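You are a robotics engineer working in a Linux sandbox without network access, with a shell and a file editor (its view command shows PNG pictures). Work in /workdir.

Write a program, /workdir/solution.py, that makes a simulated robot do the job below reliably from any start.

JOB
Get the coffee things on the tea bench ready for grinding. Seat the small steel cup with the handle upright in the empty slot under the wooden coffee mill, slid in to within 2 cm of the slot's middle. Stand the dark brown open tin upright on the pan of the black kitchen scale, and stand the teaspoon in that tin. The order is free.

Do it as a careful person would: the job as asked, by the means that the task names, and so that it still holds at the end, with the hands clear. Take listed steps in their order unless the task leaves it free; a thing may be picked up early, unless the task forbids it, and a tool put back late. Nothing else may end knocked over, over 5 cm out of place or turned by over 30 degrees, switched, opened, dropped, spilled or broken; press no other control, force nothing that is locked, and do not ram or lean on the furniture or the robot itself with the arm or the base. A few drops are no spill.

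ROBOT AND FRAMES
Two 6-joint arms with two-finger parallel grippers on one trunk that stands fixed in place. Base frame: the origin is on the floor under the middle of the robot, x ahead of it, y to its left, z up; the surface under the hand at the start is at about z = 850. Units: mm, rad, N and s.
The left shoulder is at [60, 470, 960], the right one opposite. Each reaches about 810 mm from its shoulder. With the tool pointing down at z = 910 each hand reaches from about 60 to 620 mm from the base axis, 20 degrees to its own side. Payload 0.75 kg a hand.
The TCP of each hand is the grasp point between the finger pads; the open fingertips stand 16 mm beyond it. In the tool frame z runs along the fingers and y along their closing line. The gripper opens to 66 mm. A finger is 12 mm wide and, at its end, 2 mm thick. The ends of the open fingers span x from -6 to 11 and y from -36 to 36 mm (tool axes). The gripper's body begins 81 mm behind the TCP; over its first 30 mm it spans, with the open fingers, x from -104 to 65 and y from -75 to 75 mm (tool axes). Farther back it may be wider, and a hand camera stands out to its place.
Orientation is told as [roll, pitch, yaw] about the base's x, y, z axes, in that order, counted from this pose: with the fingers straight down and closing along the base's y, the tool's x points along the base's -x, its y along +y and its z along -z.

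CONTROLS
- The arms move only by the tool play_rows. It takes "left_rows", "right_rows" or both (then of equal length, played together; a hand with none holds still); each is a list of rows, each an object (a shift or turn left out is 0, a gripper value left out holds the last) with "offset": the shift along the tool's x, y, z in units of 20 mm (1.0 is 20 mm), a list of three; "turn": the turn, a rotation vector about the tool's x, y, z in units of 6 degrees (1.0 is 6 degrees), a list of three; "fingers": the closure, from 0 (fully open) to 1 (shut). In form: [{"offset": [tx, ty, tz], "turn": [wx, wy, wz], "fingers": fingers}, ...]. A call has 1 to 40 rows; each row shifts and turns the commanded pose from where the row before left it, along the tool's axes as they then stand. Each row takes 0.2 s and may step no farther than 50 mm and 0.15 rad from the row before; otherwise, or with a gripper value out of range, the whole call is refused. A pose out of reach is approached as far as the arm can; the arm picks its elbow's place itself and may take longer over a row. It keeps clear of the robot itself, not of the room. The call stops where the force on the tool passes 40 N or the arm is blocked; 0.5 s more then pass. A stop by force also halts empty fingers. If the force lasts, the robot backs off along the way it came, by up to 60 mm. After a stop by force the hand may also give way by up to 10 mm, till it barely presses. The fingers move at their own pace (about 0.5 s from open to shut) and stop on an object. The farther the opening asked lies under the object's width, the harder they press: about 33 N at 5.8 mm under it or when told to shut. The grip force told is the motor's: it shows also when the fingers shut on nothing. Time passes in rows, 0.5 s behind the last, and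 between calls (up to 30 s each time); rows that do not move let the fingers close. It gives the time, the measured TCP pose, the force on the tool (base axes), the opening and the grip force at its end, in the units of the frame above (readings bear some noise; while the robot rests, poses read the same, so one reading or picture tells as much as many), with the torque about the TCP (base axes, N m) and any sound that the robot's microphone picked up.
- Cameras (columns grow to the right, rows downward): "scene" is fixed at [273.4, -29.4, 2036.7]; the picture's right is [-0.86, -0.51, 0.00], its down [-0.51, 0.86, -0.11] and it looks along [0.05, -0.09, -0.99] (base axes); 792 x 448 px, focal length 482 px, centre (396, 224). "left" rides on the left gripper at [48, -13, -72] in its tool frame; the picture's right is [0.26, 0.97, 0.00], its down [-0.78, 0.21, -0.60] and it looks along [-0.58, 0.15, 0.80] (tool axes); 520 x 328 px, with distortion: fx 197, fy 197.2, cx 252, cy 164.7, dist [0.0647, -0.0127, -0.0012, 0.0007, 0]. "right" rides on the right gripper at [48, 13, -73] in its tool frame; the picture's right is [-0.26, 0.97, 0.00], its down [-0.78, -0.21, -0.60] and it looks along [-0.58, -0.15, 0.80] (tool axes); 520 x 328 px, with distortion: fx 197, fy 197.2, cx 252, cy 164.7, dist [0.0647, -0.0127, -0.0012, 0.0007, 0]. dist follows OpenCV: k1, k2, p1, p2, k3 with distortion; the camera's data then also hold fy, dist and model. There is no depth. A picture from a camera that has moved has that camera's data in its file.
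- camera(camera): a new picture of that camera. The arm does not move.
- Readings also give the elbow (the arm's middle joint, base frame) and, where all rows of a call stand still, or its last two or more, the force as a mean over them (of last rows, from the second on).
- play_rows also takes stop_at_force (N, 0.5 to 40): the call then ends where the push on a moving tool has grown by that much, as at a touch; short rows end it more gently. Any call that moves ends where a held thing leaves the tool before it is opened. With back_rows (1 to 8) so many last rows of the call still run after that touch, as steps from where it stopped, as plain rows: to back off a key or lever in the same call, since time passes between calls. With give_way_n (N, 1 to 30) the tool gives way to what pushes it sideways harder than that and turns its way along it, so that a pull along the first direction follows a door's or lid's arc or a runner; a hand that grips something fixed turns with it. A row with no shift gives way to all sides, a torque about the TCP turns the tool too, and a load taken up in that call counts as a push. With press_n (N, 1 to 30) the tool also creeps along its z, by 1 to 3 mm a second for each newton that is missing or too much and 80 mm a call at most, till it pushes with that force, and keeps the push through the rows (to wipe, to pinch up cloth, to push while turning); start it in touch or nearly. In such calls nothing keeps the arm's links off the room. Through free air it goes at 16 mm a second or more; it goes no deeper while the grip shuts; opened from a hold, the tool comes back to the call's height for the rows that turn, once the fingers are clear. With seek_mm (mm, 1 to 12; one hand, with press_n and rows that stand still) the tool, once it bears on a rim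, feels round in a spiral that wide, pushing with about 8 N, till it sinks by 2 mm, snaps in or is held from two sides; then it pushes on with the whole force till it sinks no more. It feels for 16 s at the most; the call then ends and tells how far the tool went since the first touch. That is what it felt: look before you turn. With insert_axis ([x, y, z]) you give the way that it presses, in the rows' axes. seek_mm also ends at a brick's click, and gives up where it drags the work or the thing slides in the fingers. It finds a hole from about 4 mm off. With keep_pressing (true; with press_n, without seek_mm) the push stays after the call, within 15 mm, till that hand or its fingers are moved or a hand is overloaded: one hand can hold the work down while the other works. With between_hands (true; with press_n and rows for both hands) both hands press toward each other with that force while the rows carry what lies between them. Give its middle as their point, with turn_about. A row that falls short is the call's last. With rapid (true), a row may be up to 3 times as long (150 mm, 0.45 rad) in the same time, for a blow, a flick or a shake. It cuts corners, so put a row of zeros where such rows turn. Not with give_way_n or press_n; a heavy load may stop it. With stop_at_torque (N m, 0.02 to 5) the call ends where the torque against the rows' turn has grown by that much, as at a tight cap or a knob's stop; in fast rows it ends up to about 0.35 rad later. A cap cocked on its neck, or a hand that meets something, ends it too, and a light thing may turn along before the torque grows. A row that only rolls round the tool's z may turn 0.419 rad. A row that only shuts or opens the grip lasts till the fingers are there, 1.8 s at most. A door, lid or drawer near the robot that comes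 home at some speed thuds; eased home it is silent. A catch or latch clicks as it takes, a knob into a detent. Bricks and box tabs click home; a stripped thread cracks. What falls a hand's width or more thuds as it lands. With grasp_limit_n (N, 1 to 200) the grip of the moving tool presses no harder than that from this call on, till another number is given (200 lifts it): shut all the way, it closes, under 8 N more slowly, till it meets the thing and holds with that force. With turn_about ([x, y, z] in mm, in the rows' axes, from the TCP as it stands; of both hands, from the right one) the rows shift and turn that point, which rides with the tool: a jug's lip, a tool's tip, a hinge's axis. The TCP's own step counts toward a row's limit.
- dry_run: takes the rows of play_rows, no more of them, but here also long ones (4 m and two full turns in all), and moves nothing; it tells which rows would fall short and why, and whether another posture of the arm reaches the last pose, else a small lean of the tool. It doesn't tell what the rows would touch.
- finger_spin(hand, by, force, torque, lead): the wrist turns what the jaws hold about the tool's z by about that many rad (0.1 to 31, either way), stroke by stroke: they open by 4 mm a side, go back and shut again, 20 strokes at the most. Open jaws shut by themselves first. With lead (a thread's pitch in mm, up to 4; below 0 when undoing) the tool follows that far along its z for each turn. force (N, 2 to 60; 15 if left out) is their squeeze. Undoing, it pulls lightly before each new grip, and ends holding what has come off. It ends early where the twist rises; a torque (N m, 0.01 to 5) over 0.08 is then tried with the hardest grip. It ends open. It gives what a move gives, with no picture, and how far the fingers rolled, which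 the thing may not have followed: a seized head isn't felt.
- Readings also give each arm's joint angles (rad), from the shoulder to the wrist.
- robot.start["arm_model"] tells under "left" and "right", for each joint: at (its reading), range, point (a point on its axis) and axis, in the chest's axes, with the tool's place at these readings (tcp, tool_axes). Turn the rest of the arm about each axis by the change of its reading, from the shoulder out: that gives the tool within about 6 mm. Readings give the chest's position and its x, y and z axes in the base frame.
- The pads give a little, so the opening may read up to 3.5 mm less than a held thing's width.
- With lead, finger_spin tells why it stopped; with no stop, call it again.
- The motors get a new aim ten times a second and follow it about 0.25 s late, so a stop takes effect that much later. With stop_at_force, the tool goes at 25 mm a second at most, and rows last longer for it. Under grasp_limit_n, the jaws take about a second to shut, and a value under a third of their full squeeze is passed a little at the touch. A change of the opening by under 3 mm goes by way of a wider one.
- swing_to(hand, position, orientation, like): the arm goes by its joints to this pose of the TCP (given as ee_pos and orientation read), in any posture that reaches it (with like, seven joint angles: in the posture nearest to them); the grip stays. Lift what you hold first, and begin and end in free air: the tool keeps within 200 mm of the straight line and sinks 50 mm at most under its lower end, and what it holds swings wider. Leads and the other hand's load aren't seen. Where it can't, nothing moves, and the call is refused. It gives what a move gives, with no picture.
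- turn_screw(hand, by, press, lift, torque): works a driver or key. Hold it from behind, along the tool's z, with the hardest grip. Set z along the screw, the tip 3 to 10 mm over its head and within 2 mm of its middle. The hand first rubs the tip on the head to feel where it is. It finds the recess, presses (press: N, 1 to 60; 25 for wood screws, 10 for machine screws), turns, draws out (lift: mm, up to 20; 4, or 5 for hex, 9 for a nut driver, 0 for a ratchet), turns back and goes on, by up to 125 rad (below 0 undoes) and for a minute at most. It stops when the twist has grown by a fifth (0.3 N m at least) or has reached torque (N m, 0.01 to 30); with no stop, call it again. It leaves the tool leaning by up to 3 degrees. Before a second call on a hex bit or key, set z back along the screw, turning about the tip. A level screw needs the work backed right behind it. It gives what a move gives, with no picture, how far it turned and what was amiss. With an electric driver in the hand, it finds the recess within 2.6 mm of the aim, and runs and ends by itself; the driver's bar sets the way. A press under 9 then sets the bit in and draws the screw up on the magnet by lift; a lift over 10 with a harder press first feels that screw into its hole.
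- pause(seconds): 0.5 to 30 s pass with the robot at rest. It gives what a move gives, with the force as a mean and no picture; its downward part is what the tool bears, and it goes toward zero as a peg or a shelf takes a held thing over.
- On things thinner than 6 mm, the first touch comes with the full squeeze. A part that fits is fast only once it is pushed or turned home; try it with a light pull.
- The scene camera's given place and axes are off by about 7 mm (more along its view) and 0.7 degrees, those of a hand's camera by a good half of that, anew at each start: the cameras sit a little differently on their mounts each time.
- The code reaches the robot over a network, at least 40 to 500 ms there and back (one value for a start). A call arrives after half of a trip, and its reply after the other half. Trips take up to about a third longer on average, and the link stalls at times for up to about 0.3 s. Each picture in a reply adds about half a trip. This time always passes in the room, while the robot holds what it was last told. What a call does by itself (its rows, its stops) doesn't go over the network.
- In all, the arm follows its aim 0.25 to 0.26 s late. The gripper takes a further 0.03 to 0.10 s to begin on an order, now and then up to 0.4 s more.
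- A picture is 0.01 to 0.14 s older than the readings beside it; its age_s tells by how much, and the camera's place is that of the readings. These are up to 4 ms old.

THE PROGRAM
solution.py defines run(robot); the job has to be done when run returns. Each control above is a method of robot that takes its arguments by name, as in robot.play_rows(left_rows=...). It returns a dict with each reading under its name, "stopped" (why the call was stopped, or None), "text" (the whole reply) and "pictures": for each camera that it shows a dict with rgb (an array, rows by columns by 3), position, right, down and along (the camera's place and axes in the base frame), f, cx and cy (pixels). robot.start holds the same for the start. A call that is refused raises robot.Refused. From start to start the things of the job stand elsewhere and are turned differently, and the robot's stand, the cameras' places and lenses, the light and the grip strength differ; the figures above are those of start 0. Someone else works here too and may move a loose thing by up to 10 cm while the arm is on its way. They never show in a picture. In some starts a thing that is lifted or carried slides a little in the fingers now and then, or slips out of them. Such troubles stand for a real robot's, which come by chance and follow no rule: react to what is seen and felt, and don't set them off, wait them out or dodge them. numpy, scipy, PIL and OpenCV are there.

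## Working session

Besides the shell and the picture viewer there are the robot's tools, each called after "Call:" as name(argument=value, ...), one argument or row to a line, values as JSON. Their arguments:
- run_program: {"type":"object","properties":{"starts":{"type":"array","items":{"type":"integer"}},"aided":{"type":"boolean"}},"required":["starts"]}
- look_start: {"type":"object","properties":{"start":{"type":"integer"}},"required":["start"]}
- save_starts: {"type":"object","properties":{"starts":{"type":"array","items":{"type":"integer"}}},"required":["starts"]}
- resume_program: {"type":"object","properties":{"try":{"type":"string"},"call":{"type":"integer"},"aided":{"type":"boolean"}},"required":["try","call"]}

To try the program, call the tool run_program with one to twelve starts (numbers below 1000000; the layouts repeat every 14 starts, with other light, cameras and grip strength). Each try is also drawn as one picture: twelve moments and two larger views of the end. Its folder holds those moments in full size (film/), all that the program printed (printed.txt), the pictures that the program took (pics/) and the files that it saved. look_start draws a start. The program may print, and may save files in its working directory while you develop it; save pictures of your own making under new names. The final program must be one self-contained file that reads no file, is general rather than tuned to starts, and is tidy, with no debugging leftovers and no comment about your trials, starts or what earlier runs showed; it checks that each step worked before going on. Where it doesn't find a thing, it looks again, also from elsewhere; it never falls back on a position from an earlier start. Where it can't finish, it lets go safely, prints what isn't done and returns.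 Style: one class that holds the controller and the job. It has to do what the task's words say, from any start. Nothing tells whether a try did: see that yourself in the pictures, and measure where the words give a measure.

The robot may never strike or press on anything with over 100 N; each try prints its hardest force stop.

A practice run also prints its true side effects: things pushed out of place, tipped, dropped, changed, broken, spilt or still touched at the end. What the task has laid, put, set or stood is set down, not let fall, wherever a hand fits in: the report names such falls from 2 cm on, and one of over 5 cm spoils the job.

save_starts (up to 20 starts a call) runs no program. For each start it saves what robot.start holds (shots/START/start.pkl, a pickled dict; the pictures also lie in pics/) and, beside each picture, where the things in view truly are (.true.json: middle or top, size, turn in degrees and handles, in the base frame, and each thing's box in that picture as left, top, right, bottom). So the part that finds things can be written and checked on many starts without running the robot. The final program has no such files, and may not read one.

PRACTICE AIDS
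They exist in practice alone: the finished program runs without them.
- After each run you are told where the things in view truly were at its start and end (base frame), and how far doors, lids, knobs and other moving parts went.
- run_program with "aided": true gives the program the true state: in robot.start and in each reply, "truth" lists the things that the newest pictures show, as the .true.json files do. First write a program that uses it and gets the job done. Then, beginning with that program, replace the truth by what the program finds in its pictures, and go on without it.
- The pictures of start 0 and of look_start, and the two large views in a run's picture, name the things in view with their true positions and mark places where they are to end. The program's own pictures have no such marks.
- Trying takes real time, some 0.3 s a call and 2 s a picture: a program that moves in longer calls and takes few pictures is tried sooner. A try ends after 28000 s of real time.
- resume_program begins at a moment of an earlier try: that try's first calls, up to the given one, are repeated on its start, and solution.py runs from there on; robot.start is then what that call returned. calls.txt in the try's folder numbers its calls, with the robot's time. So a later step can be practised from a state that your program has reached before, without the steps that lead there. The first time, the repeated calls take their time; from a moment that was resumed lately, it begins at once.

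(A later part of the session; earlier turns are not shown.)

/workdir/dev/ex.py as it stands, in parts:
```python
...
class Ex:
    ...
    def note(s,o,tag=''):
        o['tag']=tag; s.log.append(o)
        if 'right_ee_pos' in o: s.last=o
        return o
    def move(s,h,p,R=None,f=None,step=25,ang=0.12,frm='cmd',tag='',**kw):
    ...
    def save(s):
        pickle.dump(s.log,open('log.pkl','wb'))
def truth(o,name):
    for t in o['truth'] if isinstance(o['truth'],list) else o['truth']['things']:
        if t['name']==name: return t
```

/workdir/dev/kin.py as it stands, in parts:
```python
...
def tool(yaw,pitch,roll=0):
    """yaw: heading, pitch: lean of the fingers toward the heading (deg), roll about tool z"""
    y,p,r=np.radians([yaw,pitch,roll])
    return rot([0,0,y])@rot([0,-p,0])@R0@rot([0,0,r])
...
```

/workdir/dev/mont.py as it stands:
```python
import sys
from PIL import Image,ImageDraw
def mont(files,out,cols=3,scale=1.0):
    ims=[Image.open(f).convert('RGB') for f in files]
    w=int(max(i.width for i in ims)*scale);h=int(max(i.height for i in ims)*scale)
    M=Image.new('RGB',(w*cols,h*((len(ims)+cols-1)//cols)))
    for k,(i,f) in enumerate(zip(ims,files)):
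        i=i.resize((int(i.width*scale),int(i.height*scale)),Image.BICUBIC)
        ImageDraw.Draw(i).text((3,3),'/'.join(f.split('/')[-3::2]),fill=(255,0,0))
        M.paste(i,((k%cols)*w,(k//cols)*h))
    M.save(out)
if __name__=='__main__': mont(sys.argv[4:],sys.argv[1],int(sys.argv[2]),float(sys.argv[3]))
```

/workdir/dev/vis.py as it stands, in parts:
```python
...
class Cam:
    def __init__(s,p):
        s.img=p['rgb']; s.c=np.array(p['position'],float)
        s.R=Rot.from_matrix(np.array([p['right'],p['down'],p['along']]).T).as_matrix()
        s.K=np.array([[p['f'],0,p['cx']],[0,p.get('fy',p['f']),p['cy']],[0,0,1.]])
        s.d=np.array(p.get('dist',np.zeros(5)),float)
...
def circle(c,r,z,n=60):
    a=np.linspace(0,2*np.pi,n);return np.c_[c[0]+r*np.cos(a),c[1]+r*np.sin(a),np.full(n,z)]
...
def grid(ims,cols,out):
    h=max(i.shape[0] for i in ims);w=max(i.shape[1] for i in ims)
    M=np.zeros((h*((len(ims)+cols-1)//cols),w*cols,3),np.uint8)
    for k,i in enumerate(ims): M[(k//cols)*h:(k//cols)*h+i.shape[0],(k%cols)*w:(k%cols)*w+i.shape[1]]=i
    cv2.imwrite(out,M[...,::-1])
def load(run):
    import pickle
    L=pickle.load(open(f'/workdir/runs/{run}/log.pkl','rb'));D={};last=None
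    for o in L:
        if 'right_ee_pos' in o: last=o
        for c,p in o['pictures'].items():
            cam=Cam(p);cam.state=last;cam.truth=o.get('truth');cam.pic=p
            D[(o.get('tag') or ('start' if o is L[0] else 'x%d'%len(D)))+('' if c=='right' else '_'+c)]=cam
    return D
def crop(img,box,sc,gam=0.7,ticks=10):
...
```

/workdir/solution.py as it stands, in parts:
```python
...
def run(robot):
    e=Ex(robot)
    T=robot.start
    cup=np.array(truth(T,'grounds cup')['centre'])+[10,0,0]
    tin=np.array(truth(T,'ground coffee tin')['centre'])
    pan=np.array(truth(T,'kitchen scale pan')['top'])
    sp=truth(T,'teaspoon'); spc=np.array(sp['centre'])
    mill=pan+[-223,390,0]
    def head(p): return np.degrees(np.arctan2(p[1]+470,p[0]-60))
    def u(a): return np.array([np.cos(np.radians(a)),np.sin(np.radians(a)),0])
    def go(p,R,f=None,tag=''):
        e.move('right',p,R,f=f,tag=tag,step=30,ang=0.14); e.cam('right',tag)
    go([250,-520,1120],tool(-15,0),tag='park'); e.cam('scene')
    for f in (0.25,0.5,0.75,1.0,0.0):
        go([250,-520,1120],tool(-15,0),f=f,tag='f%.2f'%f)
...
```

View /tmp/a.png

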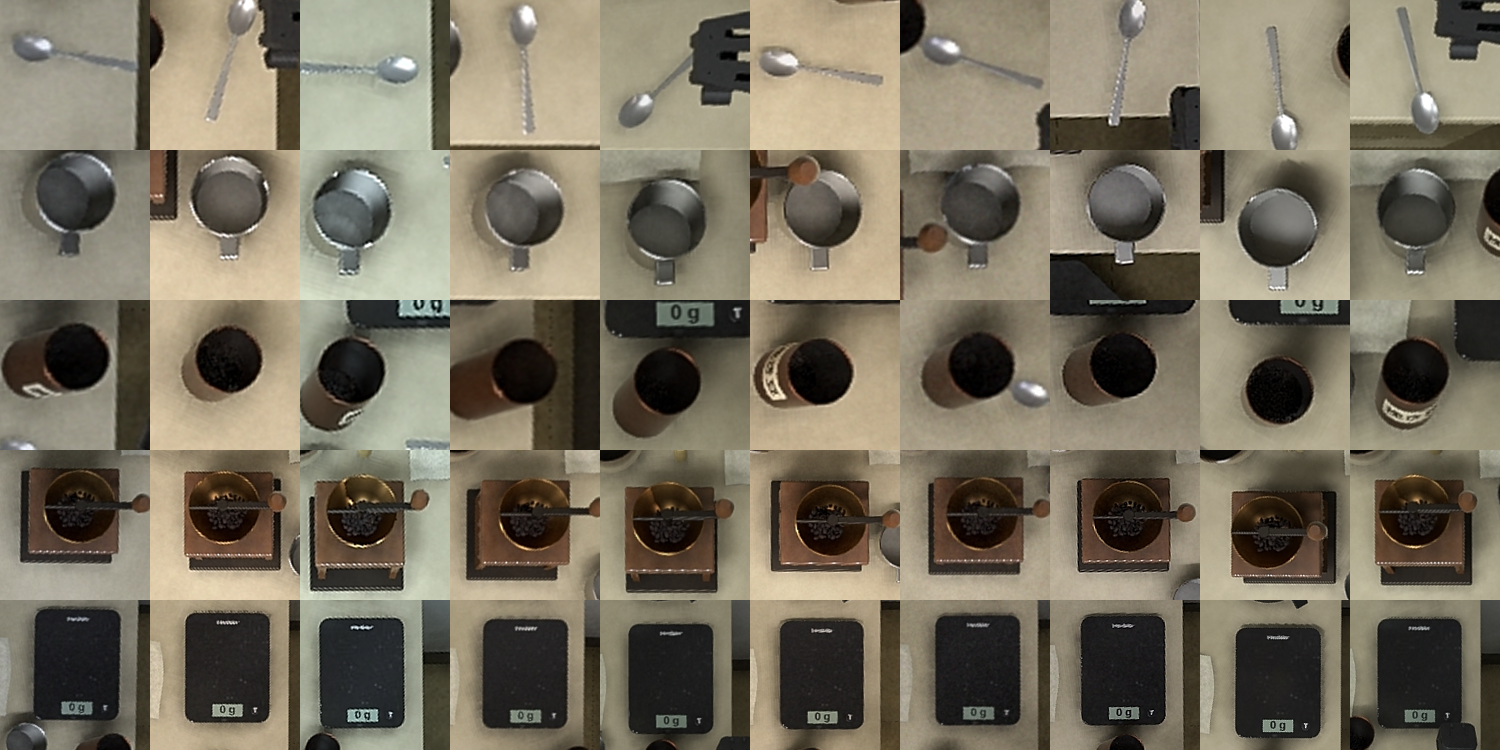

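```bash
cd /workdir/dev; cat > track.py <<'E'
"""dev copy of the tracker with free dimensions, for calibration"""
import numpy as np,cv2
from types import SimpleNamespace as NS
from scipy.spatial import ConvexHull
from kin import Arm,rpy
def rotation(v): return cv2.Rodrigues(np.asarray(v,float))[0]
def unit(v): return v/np.maximum(np.linalg.norm(v,axis=-1,keepdims=True),1e-9)
LIGHT,ANY,STEEL=0,1,2
def edge_rows(p,t,b,kind):
    p=np.asarray(p,float);o=np.ones((len(p),1))
    return np.hstack([p,o*t,o*b,o*kind])
def line(a,b,bright,kind=LIGHT,n=8):
    a,b=np.array(a,float),np.array(b,float)
    return edge_rows(a+(np.arange(n)[:,None]+.5)/n*(b-a),unit(b-a),np.array(bright,float),kind)
def ring(r,z,kind=LIGHT,n=48,up=0):
    a=np.arange(n)*2*np.pi/n;out=np.c_[np.cos(a),np.sin(a),0*a]
    return edge_rows(out*r+[0,0,z],np.cross([0,0,1],out),out,kind)
def box_outline(lo,hi,r,eye,kind,ns,trim=0):
    lo,hi=np.array(lo,float)+r,np.array(hi,float)-r;rows=[np.zeros((0,10))]
    for k in range(3):
        i,j=(k+1)%3,(k+2)%3
        for si in(-1,1):
            for sj in(-1,1):
                a=lo.copy();a[i]=hi[i] if si>0 else lo[i];a[j]=hi[j] if sj>0 else lo[j]
                if ns[k]==0 or (si*(eye[i]-a[i])>r)==(sj*(eye[j]-a[j])>r): continue
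                b=a.copy();b[k]=hi[k]-trim;a[k]+=trim
                n=unit(np.cross(b-a,a-eye));n*=np.sign(n[i]*si+n[j]*sj)
                rows.append(line(a+r*n,b+r*n,n,kind,ns[k]))
    return np.vstack(rows)
def sides(r0,r1,z0,z1,eye,kind,n=8):
    d=np.hypot(*eye[:2]);re=r0+(r1-r0)*(eye[2]-z0)/(z1-z0)
    if d<=abs(re)*1.15: return np.zeros((0,10))
    rows=[]
    for s in(-1,1):
        a=np.arctan2(eye[1],eye[0])+s*np.arccos(re/d);o=np.array([np.cos(a),np.sin(a),0])
        rows.append(line(o*r0+[0,0,z0],o*r1+[0,0,z1],o,kind,n))
    return np.vstack(rows)
def box(lo,hi): return np.array([[x,y,z] for x in(lo[0],hi[0]) for y in(lo[1],hi[1]) for z in(lo[2],hi[2])],float)
def drum(r0,r1,z0,z1): return np.vstack([ring(r0,z0,n=16)[:,:3],ring(r1,z1,n=16)[:,:3]])
DIM=dict(b=75,bh=12,br=3,wi=48,wo=60,wf=60,wh=88,t=66,t0=90,t1=100,tr=3,hr=53,hz=155,
 sx=110,sy=85,sz0=2,sz1=18,tin0=34,tin1=34,tinh=85,cup0=36,cup1=40,cupi=38.5,cuph=55,hx=60,hy=10,hz1=44,hz0=36,
 bx=-170,by=-500,
 fx1=6,fx2=-6,fyi=0,fyo=2,ax=12,ay=18,cx=-16,cy=0)
def edges(name,eye,d,w=33):
    if name=='mill':
        R=[box_outline([-d['b'],-d['b'],0],[d['b'],d['b'],d['bh']],d['br'],eye,LIGHT,(12,16,2)),
           box_outline([-d['t'],-d['t'],d['t0']],[d['t'],d['t'],d['t1']],d['tr'],eye,ANY,(8,12,1))]
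        for s in(-1,1):
            R+=[line([-d['wf'],s*d['wi'],14],[-d['wf'],s*d['wi'],86],[0,s,0],LIGHT,10),line([-d['wf'],s*d['wo'],14],[-d['wf'],s*d['wo'],86],[0,s,0],ANY,8),
                line([-d['wf'],s*(d['wi']+1),d['bh']],[-d['wf'],s*(d['wo']-1),d['bh']],[0,0,1],LIGHT,3)]
        r=ring(d['hr'],d['hz'],ANY,32)
        if eye[2]<d['hz']: r=r[(r[:,6:9]*(eye-r[:,:3])).sum(1)>0]
        return np.vstack(R+[r])
    if name=='scale': return box_outline([-d['sx'],-d['sy'],d['sz0']],[d['sx'],d['sy'],d['sz1']],2,eye,LIGHT,(16,14,0),15)
    if name in('tin','cup'):
        r0,r1,h=(d['tin0'],d['tin1'],d['tinh']) if name=='tin' else (d['cup0'],d['cup1'],d['cuph'])
        foot=ring(r0,0.5,n=40);foot=foot[(foot[:,6:9]*(eye-foot[:,:3])).sum(1)>0]
        if name=='tin':
            rim=ring(r1,h);rim=rim[(rim[:,6:9]*(eye-rim[:,:3])).sum(1)<0]
            inner=ring(d.get('tini',32.5),h);inner=inner[(inner[:,6:9]*(eye-inner[:,:3])).sum(1)>0]
            return np.vstack([foot,rim,inner,sides(r0,r1,0,h,eye,LIGHT,10)])
        x,y,z=-d['hx'],d['hy'],d['hz1']
        tab=[line([x+2,s*y,z-.7],[-41,s*y,z-.7],[0,s,0],ANY,5) for s in(-1,1)]+[line([x,-y+1,d['hz0']],[x,y-1,d['hz0']],[-1,0,-1],ANY,5)]
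        return np.vstack([foot,ring(d['cupi'],h),sides(r0,r1,0,h,eye,ANY,6)]+tab)
    if name=='bench': return np.vstack([line([d['bx'],d['by']+10,-1],[d['bx'],300,-1],[1,0,0],LIGHT,40),line([d['bx']+10,d['by'],-1],[400,d['by'],-1],[0,1,0],LIGHT,30)])
    if name=='fingers':
        R=[]
        for s in(-1,1):
            R+=[line([d['fx1'],s*(w+d['fyo']),16],[d['ax'],s*(w+d['ay']),-24],[1,0,1],LIGHT,14),
                line([d['fx1']-1,s*(w+d['fyi']),16],[d['fx2']+1,s*(w+d['fyi']),16],[0,-s,0],LIGHT,6),
                line([d['fx2'],s*(w+d['fyi']),16],[d['cx'],s*(w+d['cy']),-44],[0,-s,0],LIGHT,14)]
        return np.vstack(R)
SOLID={k:[ConvexHull(p).equations for p in v] for k,v in dict(
 mill=[box([-73,-73,1],[73,73,10.5]),box([-58,-58,12],[58,-51,89]),box([-58,51,12],[58,58,89]),box([50,-58,12],[58,58,89]),box([-63,-63,91],[63,63,98]),drum(18,50,100,153)],
 tin=[drum(32,32,2,83.5)],cup=[drum(34,38,2,53.5),box([-58,-8,38],[-38,8,42])],scale=[box([-105,-80,3],[105,80,16])]).items()}
def hidden(eq,eye,P):
    a=eq[:,:3]@eye+eq[:,3];b=(P-eye)@eq[:,:3].T
    t=-a/np.where(np.abs(b)<1e-9,1e-9,b)
    return np.where(b<0,t,0).max(1).clip(0)<np.where(b>=0,t,1).min(1).clip(None,1)
MP=np.array([48.2,12.8,-73.05]);MR=cv2.Rodrigues(cv2.Rodrigues(np.array([[-.2559,.9667,0],[-.7757,-.2052,-.5968],[-.5769,-.1529,.8024]]).T)[0])[0]
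def mkview(pic,w=None,mount=np.zeros(3)):
    K=np.array([[pic['f'],0,pic['cx']],[0,pic.get('fy',pic['f']),pic['cy']],[0,0,1.]])
    img=pic['rgb'].astype(np.float32);H,W=img.shape[:2];ok=np.ones((H,W),np.uint8)
    if 'dist' in pic:
        m=cv2.initUndistortRectifyMap(K,np.array(pic['dist'],float),None,K,(W,H),cv2.CV_32FC1)
        img=cv2.remap(img,*m,cv2.INTER_CUBIC,borderMode=cv2.BORDER_REPLICATE);ok=cv2.remap(ok,*m,cv2.INTER_NEAREST)
    R=rotation(cv2.Rodrigues(np.array([pic['right'],pic['down'],pic['along']],float).T)[0])
    v=NS(K=K,img=img,c=np.array(pic['position'],float),R=R,w=w)
    v.frame=cv2.erode(ok,np.ones((5,5),np.uint8),borderValue=0)
    v.g=[]
    for sg in(0.8,1.8):
        b=cv2.GaussianBlur(img,(0,0),sg)
        v.g.append([cv2.Sobel(b,cv2.CV_32F,1,0)/8,cv2.Sobel(b,cv2.CV_32F,0,1)/8])
    setmask(v,mount);return v
def setmask(v,mount):
    ok=v.frame.copy();w=v.w
    if w is not None:
        for s in(-1,1):
            for P in([[6.5,w-.3,16],[6.5,w+2.5,16],[-6.5,w-.3,16],[-6.5,w+2.5,16],[14,w+24,-40],[-20,w+24,-50],[-20,w,-50],[20,w,-50]],
                     [[29,w,-46],[29,w+36,-46],[-20,w+36,-46],[-20,w,-46],[20,w,-62],[20,w+36,-62]]):
                X=(np.array(P)*[1,s,1]-MP-mount)@MR;X[:,2]=X[:,2].clip(3)
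                cv2.fillConvexPoly(ok,cv2.convexHull(((X/X[:,2:])@v.K.T)[:,:2].round().astype(np.int32)),0)
        ok=cv2.erode(ok,np.ones((7,7),np.uint8))
    v.ok=ok
def proj(v,c,R,P):
    X=(P-c)@R;return (X[...,:2]/np.maximum(X[...,2:],1))*[v.K[0,0],v.K[1,1]]+v.K[:2,2]
def samp(im,uv):
    uv=uv.astype(np.float32).clip(-50,2000);return cv2.remap(im,uv[...,0],uv[...,1],cv2.INTER_LINEAR)
def strength(v,uv,n,kind,lev,ok):
    gx,gy=v.g[lev];g=samp(gx,uv)*n[:,None,0:1]+samp(gy,uv)*n[:,None,1:2]
    s=np.where(kind[:,None]==LIGHT,g.mean(2),np.sqrt((g*g).mean(2)))
    return s*(samp(ok,uv)>0)
def measure(v,uv,n,kind,reach,ok):
    o=np.arange(-reach-.5,reach+.6,.5);t=n[:,::-1]*[1,-1]
    s=sum(strength(v,(uv+k*t)[:,None]+o[:,None]*n[:,None],n,kind,0,ok) for k in(-1.5,0,1.5))/3
    m=s[:,1:-1];pk=(m>=s[:,:-2])&(m>s[:,2:])&(m>0.7)&(s[:,:-2]!=0)&(s[:,2:]!=0)
    sc=np.where(pk,np.sqrt(m.clip(0))*np.exp(-.5*(o[1:-1]/(reach*.8))**2),0);i=sc.argmax(1);k=np.arange(len(i))
    a,b,c=s[k,i],s[k,i+1],s[k,i+2]
    return o[i+1]+.25*(a-c)/np.minimum(a-2*b+c,-1e-6),np.where(sc.max(1)>0,b.clip(0)/(b.clip(0)+2.5),0)
def place(name,E,poses):
    p,R=poses[name];return E[:,:3]@R.T+p,E[:,3:6]@R.T,E[:,6:9]@R.T
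def visible(v,c,R,name,poses,d):
    p,Ro=poses[name];E=edges(name,(c-p)@Ro,d,v.w);P,T,B=place(name,E,poses)
    uv=proj(v,c,R,P);t=unit(proj(v,c,R,P+T*.5)-uv);n=t[:,::-1]*[1,-1]
    n*=np.where(((proj(v,c,R,P+B*.5)-uv)*n).sum(1)<0,-1,1)[:,None]
    keep=(((P-c)@R)[:,2]>15)&(samp(v.frame if name=='fingers' else v.ok,uv[:,None])[:,0]>0)
    if name!='fingers':
        for k,(p,Ro) in poses.items():
            for eq in SOLID.get(k,[]): keep&=~hidden(eq,(c-p)@Ro,(P-p)@Ro)
    return keep,uv,n,E[:,9]
def show(v,pts,sc=2):
    im=cv2.resize((255*(v.img.clip(0,255)/255)**.7*(.75+.25*v.ok[...,None])).astype(np.uint8),None,fx=sc,fy=sc,interpolation=cv2.INTER_CUBIC)
    for uv,col in pts:
        for p in uv: cv2.circle(im,tuple((((p+.5)*sc-.5)*16).astype(int)),20,col,-1,cv2.LINE_AA,4)
    return im
E
cat > calf.py <<'E'
from track import *;import vis,glob,pickle
np.set_printoptions(linewidth=200,suppress=True,precision=2)
V=[]
for k,f in enumerate(sorted(glob.glob('../shots/*/start.pkl'))):
    st=pickle.load(open(f,'rb'));V.append((f.split('/')[2],mkview(st['pictures']['right'],st['right_gripper_width']/2)))
for s in(0,2,4,7,9,12):
    D=vis.load(f'004_start{s}')
    for t in('f0.00','f0.25','f0.50','tin2','cup3','pan1','mill2'): V.append((str(s),mkview(D[t].pic,D[t].state['right_gripper_width']/2)))
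ids=sorted({k for k,_ in V});m={k:np.zeros(6) for k in ids};d=dict(DIM);poses={'fingers':(np.zeros(3),np.eye(3))}
keys='fx1 fx2 fyi fyo ax ay cx cy'.split()
def cam(x): return MP+x[:3],rotation(x[3:])@MR
def uvs(v,x,d): c,R=cam(x);return proj(v,c,R,edges('fingers',c,d,v.w)[:,:3])
for it,reach in enumerate([25,20,14,10,8,6,4,3,2,2,2,2]):
    nk=len(keys);N=nk+6*len(ids);A=np.zeros((N,N));b=np.zeros(N);res=[]
    for k,v in V:
        c,R=cam(m[k]);keep,uv,n,kind=visible(v,c,R,'fingers',poses,d)
        r,w=measure(v,uv,n,kind,reach,v.frame);w=w*keep/(1+(r/(reach*.3))**2);res+=list(r[w>.3])
        J=np.zeros((len(r),N));o=nk+6*ids.index(k)
        for i,q in enumerate(keys): J[:,i]=((uvs(v,m[k],{**d,q:d[q]+.01})-uv)*n).sum(1)/.01
        for i in range(6): J[:,o+i]=((uvs(v,m[k]+np.eye(6)[i]*1e-4,d)-uv)*n).sum(1)/1e-4
        A+=J.T@(J*w[:,None]);b+=J.T@(w*r)
    pr=np.r_[np.full(nk,1/4.),np.tile([1/2.5]*3+[1/.005]*3,len(ids))]**2
    if it<2: pr[:nk]=4
    x0=np.r_[[d[q]-DIM[q] for q in keys],np.concatenate([m[k] for k in ids])]
    dx=np.linalg.solve(A+np.diag(pr),b-pr*x0)
    for i,q in enumerate(keys): d[q]+=dx[i]
    for j,k in enumerate(ids): m[k]=m[k]+dx[nk+6*j:nk+6*j+6]
    print(reach,len(res),np.std(res).round(2),{q:round(float(d[q]),1) for q in keys})
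M=np.array([m[k] for k in ids]);print(M.mean(0)*[1,1,1,57,57,57],M.std(0)*[1,1,1,57,57,57],np.abs(M).max(0)[:3])
pickle.dump((m,d),open('fingers.pkl','wb'))
ims=[]
for k,v in [V[i] for i in(0,1,2,34,36,38)]:
    setmask(v,m[k][:3]);ims.append(show(v,[(uvs(v,m[k],d),(0,255,0))],1))
vis.grid(ims,3,'/tmp/a.png')
E
python3 calf.py
```

```text
25 3273 5.77 {'fx1': 6.7, 'fx2': -4.5, 'fyi': 0.5, 'fyo': 2.6, 'ax': 14.6, 'ay': 15.5, 'cx': -19.9, 'cy': 3.7}
20 4411 2.76 {'fx1': 5.9, 'fx2': -3.6, 'fyi': 0.6, 'fyo': 4.0, 'ax': 15.8, 'ay': 13.7, 'cx': -21.0, 'cy': 4.6}
14 4418 1.36 {'fx1': 7.3, 'fx2': -1.7, 'fyi': 0.3, 'fyo': 4.1, 'ax': 16.9, 'ay': 15.1, 'cx': -22.3, 'cy': 5.7}
10 4413 0.89 {'fx1': 8.1, 'fx2': -1.4, 'fyi': 0.2, 'fyo': 2.6, 'ax': 16.8, 'ay': 17.1, 'cx': -22.8, 'cy': 5.9}
8 4413 0.65 {'fx1': 8.4, 'fx2': -1.3, 'fyi': 0.1, 'fyo': 1.9, 'ax': 16.6, 'ay': 18.6, 'cx': -22.8, 'cy': 6.0}
6 4411 0.48 {'fx1': 8.6, 'fx2': -1.2, 'fyi': 0.1, 'fyo': 1.8, 'ax': 16.6, 'ay': 19.2, 'cx': -22.8, 'cy': 6.0}
4 4338 0.32 {'fx1': 8.7, 'fx2': -1.1, 'fyi': 0.0, 'fyo': 1.8, 'ax': 16.7, 'ay': 19.4, 'cx': -22.8, 'cy': 6.0}
3 4296 0.26 {'fx1': 8.7, 'fx2': -1.1, 'fyi': 0.0, 'fyo': 1.9, 'ax': 16.7, 'ay': 19.4, 'cx': -22.7, 'cy': 6.0}
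2 4217 0.2 {'fx1': 8.7, 'fx2': -1.1, 'fyi': -0.0, 'fyo': 2.0, 'ax': 16.8, 'ay': 19.4, 'cx': -22.6, 'cy': 6.0}
2 4288 0.19 {'fx1': 8.8, 'fx2': -1.0, 'fyi': -0.0, 'fyo': 2.1, 'ax': 16.8, 'ay': 19.5, 'cx': -22.6, 'cy': 6.0}
2 4319 0.17 {'fx1': 8.8, 'fx2': -1.0, 'fyi': -0.0, 'fyo': 2.2, 'ax': 16.8, 'ay': 19.5, 'cx': -22.5, 'cy': 5.9}
2 4434 0.16 {'fx1': 8.8, 'fx2': -1.0, 'fyi': -0.0, 'fyo': 2.2, 'ax': 16.9, 'ay': 19.5, 'cx': -22.5, 'cy': 5.9}
[-0.07  0.21 -0.02  0.04 -0.   -0.03] [3.21 2.54 4.3  0.17 0.11 0.2 ] [7.49 5.41 9.49]
```

View /tmp/a.png

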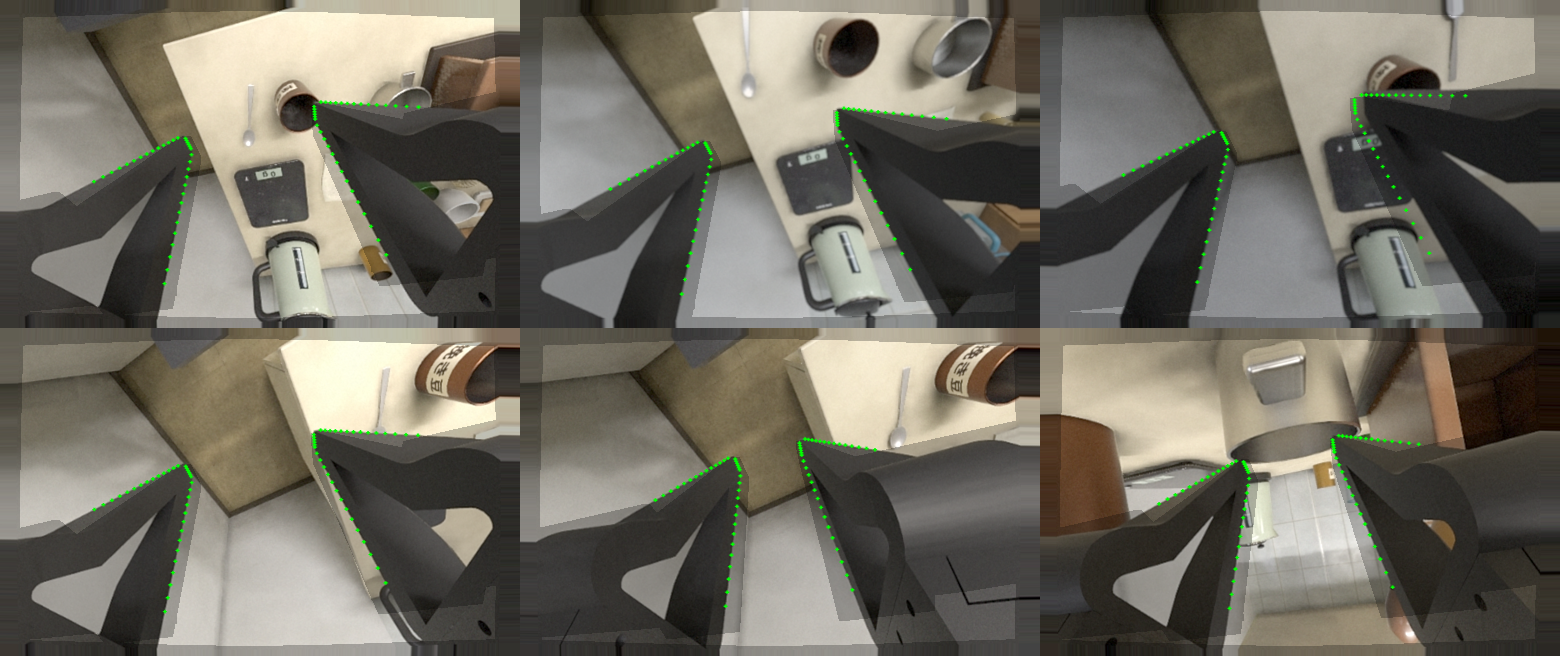

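```bash
cd /workdir/dev; cat > calo.py <<'E'
from track import *;import vis,pickle;from ex import truth
np.set_printoptions(linewidth=200,suppress=True,precision=1)
m,df=pickle.load(open('fingers.pkl','rb'));d=dict(df);d['tini']=32.5;d['by']=-505;D0=dict(d)
V=[]
for s in(0,2,4,7,9,12):
    D=vis.load(f'004_start{s}');T=D['start'].state;arm=Arm(T['arm_model']['right'])
    for t in 'start tin1 tin2 tin3 pan1 sp1 cup1 cup2 cup3 mill0 mill1 mill2 mill3 mill4'.split():
        c=D[t];v=mkview(c.pic,c.state['right_gripper_width']/2,m[str(s)][:3]);v.tag=f'{s}_{t}';v.m=m[str(s)]
        tr={**{o['name']:o for o in T['truth']},**{o['name']:o for o in c.truth}}
        pan=np.array(tr['kitchen scale pan']['top']);cu=tr['grounds cup'];Rc=rotation([0,0,np.radians(cu['yaw']+90)]);I=np.eye(3)
        v.poses=dict(mill=(pan+[-223,390,-18],I),scale=(pan-[18,0,18],I),tin=(np.r_[tr['ground coffee tin']['centre'][:2],850],I),cup=(np.r_[cu['centre'][:2],850]+Rc@[10,0,0],Rc),bench=(pan+[-223,390,-18],I))
        if t=='cup3' and s in(0,4,7,9): del v.poses['cup']
        v.q=np.array(c.state['right_joint angles'])[[0,1,3,4,5,6]];v.Rt=v.R@MR.T;v.pt=v.c-v.Rt@MP;v.arm=arm
        v.x=np.zeros(6);V.append(v)
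def cam(v,x):
    Rt=rotation(x[3:])@v.Rt;w=v.pt-200*v.Rt[:,2]
    pt=w+x[:3]+200*Rt[:,2]
    return pt+Rt@(MP+v.m[:3]),Rt@rotation(v.m[3:])@MR
def obs(v,x,d):
    c,R=cam(v,x);O=[(k,)+visible(v,c,R,k,v.poses,d) for k in v.poses];return O
def uvs(v,x,d,eye):
    c,R=cam(v,x);out=[]
    for k,(p,Ro) in v.poses.items():
        E=edges(k,(eye-p)@Ro,d);out.append(proj(v,c,R,E[:,:3]@Ro.T+p))
    return np.vstack(out)
def lin(v):
    O=obs(v,v.x,d);keep,uv,n,kind=[np.concatenate([o[i] for o in O]) for i in(1,2,3,4)];eye=cam(v,v.x)[0]
    J=np.stack([(uvs(v,v.x+np.eye(6)[i]*1e-4,d,eye)-uv)/1e-4 for i in range(6)],-1);return keep,uv,n,kind,J,eye
sig=np.array([5,5,5,.04,.04,.04]);rng=np.random.default_rng(0)
for v in V:
    keep,uv,n,kind,J,eye=lin(v);mu=np.zeros(6);C=np.diag(sig**2)
    for it in range(7):
        X=rng.multivariate_normal(mu,C,3000 if it==0 else 1000)
        s=strength(v,uv[keep][:,None]+np.einsum('nij,kj->nki',J[keep],X),n[keep],kind[keep],1,v.ok).clip(0);s=(s/(s+3)).mean(0)-.002*((X/sig)**2).sum(1)
        E=X[np.argsort(-s)[:25]];mu=E[:8].mean(0);C=np.cov(E.T)*1.3+np.diag(sig**2)*.004
    v.x=mu
keys='bh br wi wo wf t t0 t1 tr hr sz0 tin0 tin1 tini cup0 cup1 cupi hy hz1 hz0 bx by'.split();nk=len(keys)
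for it,reach in enumerate([6,5,4,4,3,3,2,2,2]):
    N=nk+6*len(V);A=np.zeros((N,N));b=np.zeros(N);res=[]
    for j,v in enumerate(V):
        keep,uv,n,kind,J6,eye=lin(v);r,w=measure(v,uv,n,kind,reach,v.ok);w=w*keep/(1+(r/(reach*.3))**2);res+=list(r[w>.2]);v.r=(uv[keep],(uv+r[:,None]*n)[w>.1])
        J=np.zeros((len(r),nk+6));J[:,nk:]=np.einsum('nij,ni->nj',J6,n)
        for i,q in enumerate(keys):
            u2=uvs(v,v.x,{**d,q:d[q]+.001},eye)
            if u2.shape==uv.shape: J[:,i]=((u2-uv)*n).sum(1)/.001
        ix=np.r_[:nk,nk+6*j:nk+6*j+6];A[np.ix_(ix,ix)]+=J.T@(J*w[:,None]);b[ix]+=J.T@(w*r)
    pr=np.r_[np.full(nk,1/4.),np.tile(1/sig,len(V))]**2
    dx=np.linalg.solve(A+np.diag(pr),b-pr*np.r_[[d[q]-D0[q] for q in keys],np.concatenate([v.x for v in V])])
    for i,q in enumerate(keys): d[q]+=dx[i]
    for j,v in enumerate(V): v.x=v.x+dx[nk+6*j:nk+6*j+6]
    if it%4==0: print(reach,len(res),np.std(res).round(2),{q:round(float(d[q]),1) for q in keys})
out=[]
for v in V:
    p,R,P,A=v.arm.fk(v.q,True);w=v.pt-200*v.Rt[:,2];J=np.vstack([np.cross(A,w-P).T,A.T])
    v.dq=np.degrees(np.linalg.solve(J,v.x));Rt=rotation(v.x[3:])@v.Rt
    out.append((v.tag,v.q,v.x,v.dq,w+v.x[:3]+200*Rt[:,2]-v.pt))
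pickle.dump((d,out),open('objs.pkl','wb'))
for v in V: cv2.imwrite(f'/tmp/c_{v.tag}.png',show(v,[(v.r[0],(0,255,0)),(v.r[1],(255,0,0))],1.5)[...,::-1])
for o in out[:14]+out[42:56]: print(o[0].ljust(9),'wrist',o[2][:3],'rot',np.degrees(o[2][3:]),'dq',o[3],'tcp',o[4])
E
time python3 calo.py; python3 mont.py /tmp/a.png 2 1 /tmp/c_{7_cup2,7_mill2,12_cup3,2_tin2}.png
```

```text
6 12888 1.32 {'bh': 12.6, 'br': 3.4, 'wi': 50.0, 'wo': 61.4, 'wf': 59.1, 't': 65.6, 't0': 91.2, 't1': 100.8, 'tr': -0.3, 'hr': 53.3, 'sz0': 3.0, 'tin0': 33.6, 'tin1': 33.6, 'tini': 32.6, 'cup0': 35.9, 'cup1': 39.3, 'cupi': 38.0, 'hy': 9.5, 'hz1': 43.1, 'hz0': 36.8, 'bx': -172.7, 'by': -510.1}
3 12352 0.58 {'bh': 12.9, 'br': 4.1, 'wi': 50.5, 'wo': 61.9, 'wf': 58.0, 't': 65.7, 't0': 91.6, 't1': 102.2, 'tr': -0.5, 'hr': 52.2, 'sz0': 3.7, 'tin0': 33.5, 'tin1': 33.3, 'tini': 32.7, 'cup0': 35.6, 'cup1': 39.2, 'cupi': 37.7, 'hy': 9.5, 'hz1': 42.9, 'hz0': 37.2, 'bx': -179.8, 'by': -517.9}
2 11623 0.41 {'bh': 11.9, 'br': 3.5, 'wi': 50.5, 'wo': 61.9, 'wf': 58.0, 't': 66.0, 't0': 91.3, 't1': 102.4, 'tr': 0.9, 'hr': 51.6, 'sz0': 3.2, 'tin0': 33.6, 'tin1': 33.3, 'tini': 32.6, 'cup0': 35.6, 'cup1': 39.2, 'cupi': 37.7, 'hy': 9.8, 'hz1': 42.8, 'hz0': 37.2, 'bx': -181.1, 'by': -518.8}
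0_start   wrist [ 3.  -1.3  0.1] rot [0.8 1.1 1.8] dq [-0.6  0.3 -0.3  1.3  0.5 -2. ] tcp [-0.8  1.2  0.2]
0_tin1    wrist [ 1.9 -2.9 -0.5] rot [0.4 0.7 1.2] dq [-0.8 -0.   0.1  1.5  0.2 -2.3] tcp [-1.2 -0.4 -0.9]
0_tin2    wrist [ 1.5 -4.  -0.8] rot [0.5 0.3 1. ] dq [-0.9 -0.1  0.2  1.7  0.  -2.6] tcp [-0.4 -1.4 -0.7]
0_tin3    wrist [ 1.5 -4.7 -0.7] rot [0.4 0.3 0.9] dq [-1.  -0.1  0.3  1.9 -0.  -2.9] tcp [-0.1 -2.3 -0.6]
0_pan1    wrist [ 0.4 -4.6  0.2] rot [0.6 0.4 1.2] dq [-0.6 -0.2  0.2  1.6  0.2 -2.1] tcp [-1.3 -0.9 -0. ]
0_sp1     wrist [ 2.2 -1.6 -0.6] rot [0.9 0.8 1.4] dq [-0.4  0.3 -0.2  1.2  0.3 -1.8] tcp [-0.7  1.6 -0.6]
0_cup1    wrist [ 4.8 -2.5 -0.4] rot [-0.3  1.3  1.3] dq [-0.7 -0.   0.1  1.4  0.3 -2.3] tcp [ 0.2 -2.4 -1.6]
0_cup2    wrist [ 5.8 -1.4 -0.9] rot [-1.3  1.4  0.5] dq [-0.8  0.2 -0.1  1.4  0.4 -2.3] tcp [ 1.9 -4.3 -3.5]
0_cup3    wrist [ 3.6 -5.5  1.4] rot [-0.7  0.5 -0.3] dq [-0.7 -0.8  1.1  0.4 -0.2 -0.7] tcp [ 2.6 -7.7  0. ]
0_mill0   wrist [ 3.6 -3.6 -2.1] rot [-1.9  0.6 -0. ] dq [-0.5 -0.3  1.   0.7  0.  -1.5] tcp [ 2.4 -7.6 -3.6]
0_mill1   wrist [ 1.7 -3.5 -2.1] rot [-1.   0.7  1.3] dq [-0.2 -0.9  2.   0.6 -0.8 -1.3] tcp [-0.3 -4.3 -3.3]
0_mill2   wrist [ 4.6 -4.2  0.7] rot [-1.7  1.2  0.4] dq [-0.5 -1.   1.7  1.1 -0.5 -1.5] tcp [ 2.2 -6.5 -2.6]
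0_mill3   wrist [ 4.6 -3.7  0.3] rot [-1.6  1.1  0.2] dq [-0.5 -0.7  1.4  1.  -0.3 -1.5] tcp [ 2.4 -6.3 -2.7]
0_mill4   wrist [ 4.5 -3.5  0.2] rot [-1.6  1.1  0.2] dq [-0.5 -0.7  1.3  1.  -0.2 -1.5] tcp [ 2.3 -6.1 -2.8]
7_start   wrist [-2.5  0.6 -0. ] rot [ 0.3 -0.8  1.2] dq [ 0.3 -0.3  0.3 -0.2 -0.9 -0.9] tcp [ 0.3  1.6 -0. ]
7_tin1    wrist [-3.1 -0.2  0.2] rot [-0.2 -1.   1.4] dq [ 0.2 -0.5  0.6 -0.2 -0.9 -1.3] tcp [-0.4  0.8  1.3]
7_tin2    wrist [-2.1 -1.9  0.9] rot [-0.2 -0.9  1.6] dq [-0.2 -0.5  0.5  0.4 -0.6 -2.1] tcp [-0.3 -0.4  2. ]
7_tin3    wrist [-1.9 -1.1  1.1] rot [-0.4 -0.9  1.7] dq [-0.1 -0.5  0.4  0.2 -0.5 -2. ] tcp [-0.2 -0.2  2. ]
7_pan1    wrist [-1.3 -0.1  0.6] rot [-0.3 -0.8  1.1] dq [ 0.  -0.3  0.3  0.  -0.7 -1.2] tcp [0.7 0.5 1.6]
7_sp1     wrist [-4.4  0.6  0.1] rot [ 0.3 -1.   1.3] dq [ 0.5 -0.6  0.7 -0.3 -1.1 -0.8] tcp [-1.   1.9  0.1]
7_cup1    wrist [-4.6  0.4 -2.2] rot [ 0.3 -1.   1.4] dq [ 0.6 -0.3  0.9 -0.7 -1.4 -0.6] tcp [-1.6  2.6 -1.2]
7_cup2    wrist [-3.7 -0.9 -1.8] rot [-0.2 -0.5  1.9] dq [ 0.4 -0.3  0.8 -0.6 -1.2 -0.8] tcp [-2.4  2.4 -0.8]
7_cup3    wrist [-2.1 -0.6  1.2] rot [-0.7  0.5  1.7] dq [ 0.2 -0.3  0.2  0.2 -0.9 -1.6] tcp [-3.1  2.8 -0.2]
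7_mill0   wrist [-4.4 -2.7 -3.2] rot [-0.5 -0.3  1.9] dq [ 0.5 -0.2  1.1 -1.  -1.  -0.1] tcp [-3.7  1.7 -2.3]
7_mill1   wrist [-6.2 -1.1 -2.1] rot [ 0.2 -1.1  1.7] dq [ 0.6 -0.8  1.9 -0.9 -1.9 -0.2] tcp [-3.1  2.5 -0.2]
7_mill2   wrist [-4.8 -1.6 -2.4] rot [-0.5 -0.6  1.8] dq [ 0.5 -0.3  1.1 -0.9 -1.1 -0.3] tcp [-3.7  2.6 -0.8]
7_mill3   wrist [-5.4 -0.4 -2.3] rot [-0.6 -0.7  1.7] dq [ 0.5 -0.2  0.8 -1.  -0.8 -0.3] tcp [-4.   3.3 -0.3]
7_mill4   wrist [-4.4  0.3 -1.1] rot [-0.6 -0.4  1.5] dq [ 0.5 -0.1  0.4 -0.5 -0.6 -0.7] tcp [-3.7  3.4 -0.1]
real	0m58.581s
user	0m57.833s
sys	0m1.714s
```

View /tmp/a.png

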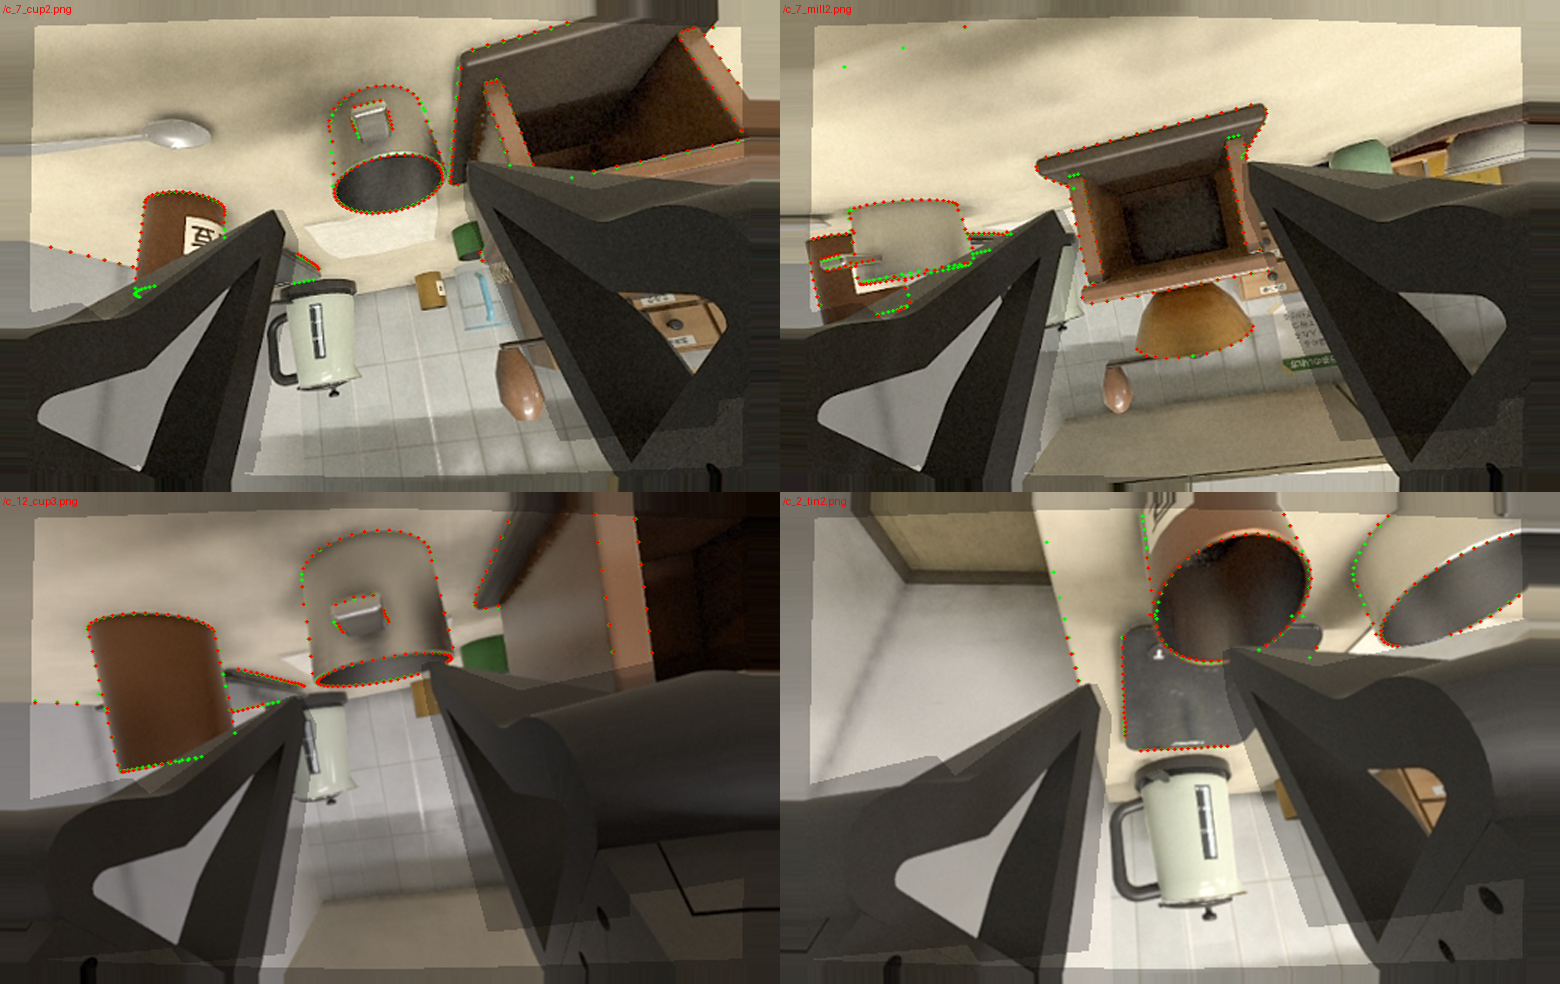

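```bash
cd /workdir/dev; cat > t1.py <<'E'
from track import *;import vis,pickle;from ex import truth
np.set_printoptions(linewidth=200,suppress=True,precision=1)
d,out=pickle.load(open('objs.pkl','rb'));m,_=pickle.load(open('fingers.pkl','rb'))
for i in range(6):
    o=out[14*i:14*i+14];Q=np.array([a[3] for a in o]);T=np.array([a[4] for a in o]);print(o[0][0],'dq',np.median(Q,0),Q.std(0),'tcp',T.mean(0),T.std(0),'rot',np.degrees(np.linalg.norm([a[2][3:] for a in o],axis=1)).mean().round(1),'mount',m[o[0][0].split('_')[0]][:3])
ims=[]
for s,t in[(7,'cup1'),(7,'sp1'),(0,'sp1'),(4,'sp1'),(9,'sp1'),(12,'sp1'),(2,'sp1')]:
    D=vis.load(f'004_start{s}');c=D[t];o=[a for a in out if a[0]==f'{s}_{t}'][0];x=o[2];mm=m[str(s)]
    Rt=c.R@MR.T;pt=c.c-Rt@MP;R2=rotation(x[3:])@Rt;p2=pt-200*Rt[:,2]+x[:3]+200*R2[:,2];c.c=p2+R2@(MP+mm[:3]);c.R=R2@rotation(mm[3:])@MR
    sp=truth(D['start'].state,'teaspoon');a=np.radians(sp['yaw'])
    U,V=np.meshgrid(np.arange(-80,80,.2),np.arange(-22,22,.2))
    P=np.stack([sp['centre'][0]+U*np.cos(a)-V*np.sin(a),sp['centre'][1]+U*np.sin(a)+V*np.cos(a),0*U+853],-1)
    uv=np.nan_to_num(c.proj(P)).astype(np.float32);im=cv2.remap(c.img,uv[...,0],uv[...,1],cv2.INTER_CUBIC)
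    for k in range(0,800,50): cv2.line(im,(k,0),(k,8),(255,0,0));cv2.putText(im,str(k//5-80),(k-10,20),0,.4,(255,0,0))
    for k in range(10,220,25): cv2.line(im,(0,k),(8,k),(255,0,0))
    ims.append(im)
D=vis.load('004_start7');ims.append(vis.crop(D['cup3'].img,(0,65,120,98),6,ticks=0))
vis.grid(ims,2,'/tmp/a.png')
E
python3 t1.py
```

```text
0_start dq [-0.6 -0.1  0.3  1.3  0.  -1.9] [0.2 0.4 0.7 0.4 0.3 0.6] tcp [ 0.7 -3.4 -1.6] [1.5 3.1 1.4] rot 1.7 mount [-1.5  0.3 -1.6]
2_start dq [ 1.1 -0.5  0.4 -0.6 -1.  -0.3] [0.5 0.5 0.5 0.6 0.4 1.2] tcp [-4.3  4.8  2.1] [4.1 3.  1.9] rot 2.3 mount [-3.1 -2.2 -0.9]
4_start dq [ 1.6  0.8 -0.6 -4.2  0.5  6.2] [0.7 0.6 1.  0.8 1.  0.8] tcp [-0.6  4.2  5.2] [3.3 6.9 5.7] rot 4.9 mount [-0.6  3.7  7.8]
7_start dq [ 0.4 -0.3  0.7 -0.4 -0.9 -0.8] [0.2 0.2 0.4 0.5 0.3 0.6] tcp [-1.9  1.8  0.1] [1.6 1.2 1.2] rot 1.8 mount [-0.   2.1 -0.5]
9_start dq [-0.4 -0.2  0.4  1.1  0.3  0.5] [0.3 0.5 0.9 0.5 0.5 0.7] tcp [ 0.3 -3.6 -1.2] [1.3 3.2 1.5] rot 1.6 mount [ 4.1 -2.4 -6.4]
12_start dq [-0.2  0.9 -0.6 -1.9  1.9 -0.8] [0.3 0.4 0.5 0.4 0.3 0.3] tcp [ 4.5 -4.1  0.4] [3.7 1.8 3.5] rot 3.1 mount [ 0.  5. -2.]
```

View /tmp/a.png

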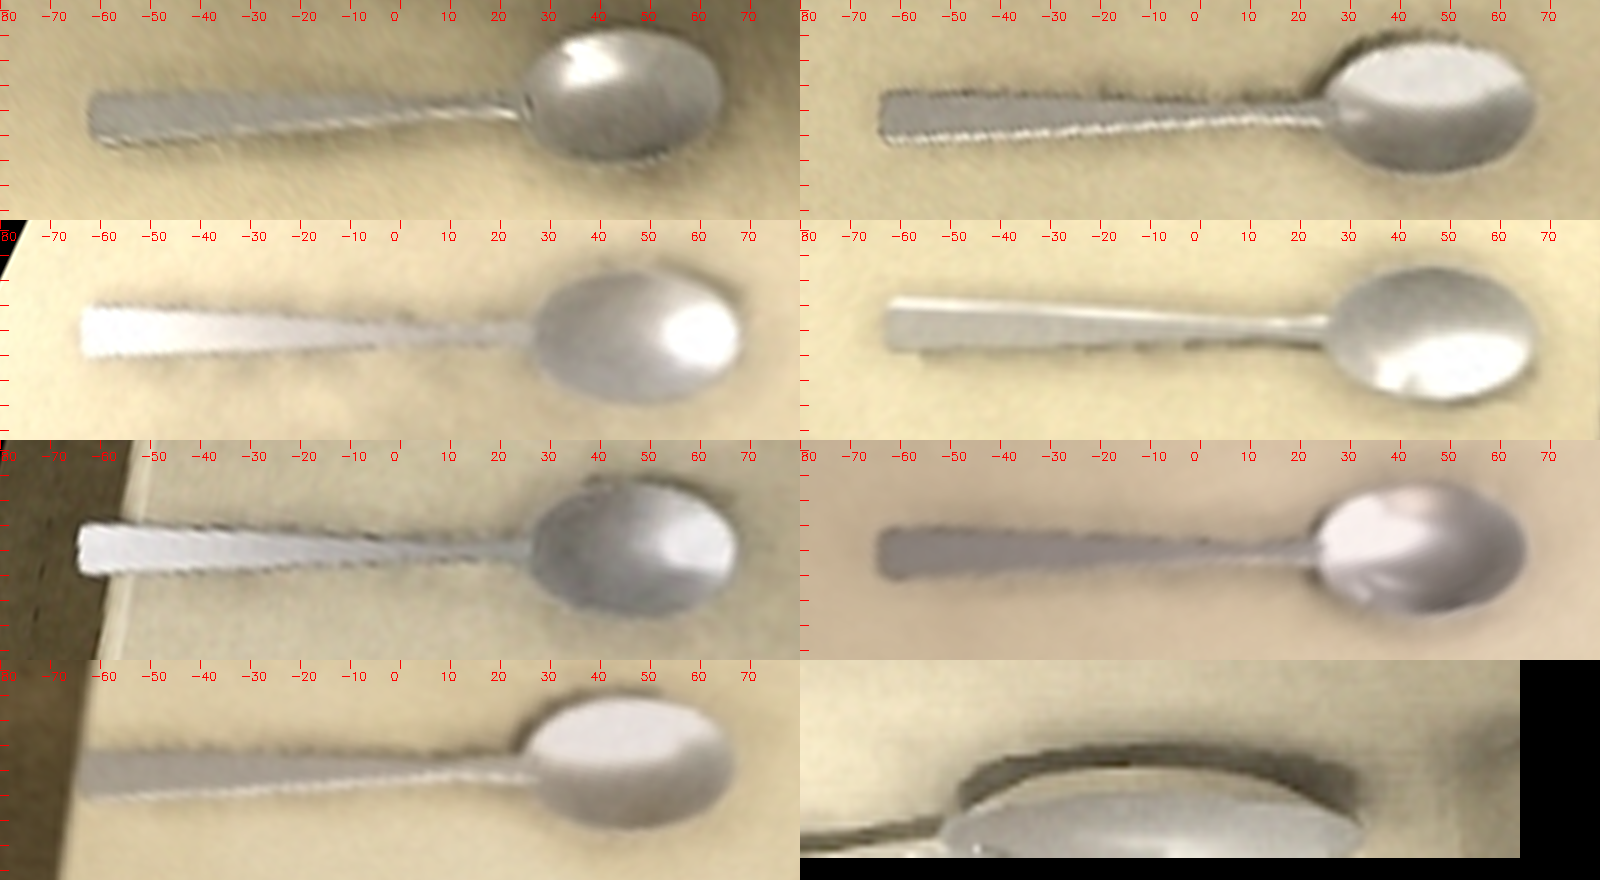

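```bash
cd /workdir; cat > solution.py <<'E'
import sys,os,io,contextlib
sys.path.insert(0,'/workdir/dev')
from ex import *
def run(robot):
    e=Ex(robot)
    def go(p,R,tag='',**kw):
        with contextlib.redirect_stdout(io.StringIO()):
            o=e.move('right',p,R,tag=tag,**kw)
        o['cmd']=e.cmd['right']
    for p0,R in (([330,-150,1030],tool(0,55)),([640,-330,1040],tool(13,30)),([330,-330,960],tool(30,0))):
        p0=np.array(p0,float)
        go(p0,R,'far')
        for ax in (2,0,1):
            for d in (-4,-8,-12,-16,-12,-8,-4,0,4,8,12,16,12,8,4,0):
                go(p0+np.eye(3)[ax]*d,R,'ax%d'%ax)
        for k in range(3):
            o=e.note(robot.pause(seconds=2),'pause');o['cmd']=e.cmd['right']
    e.save()
E
```

```text
(no output)
```

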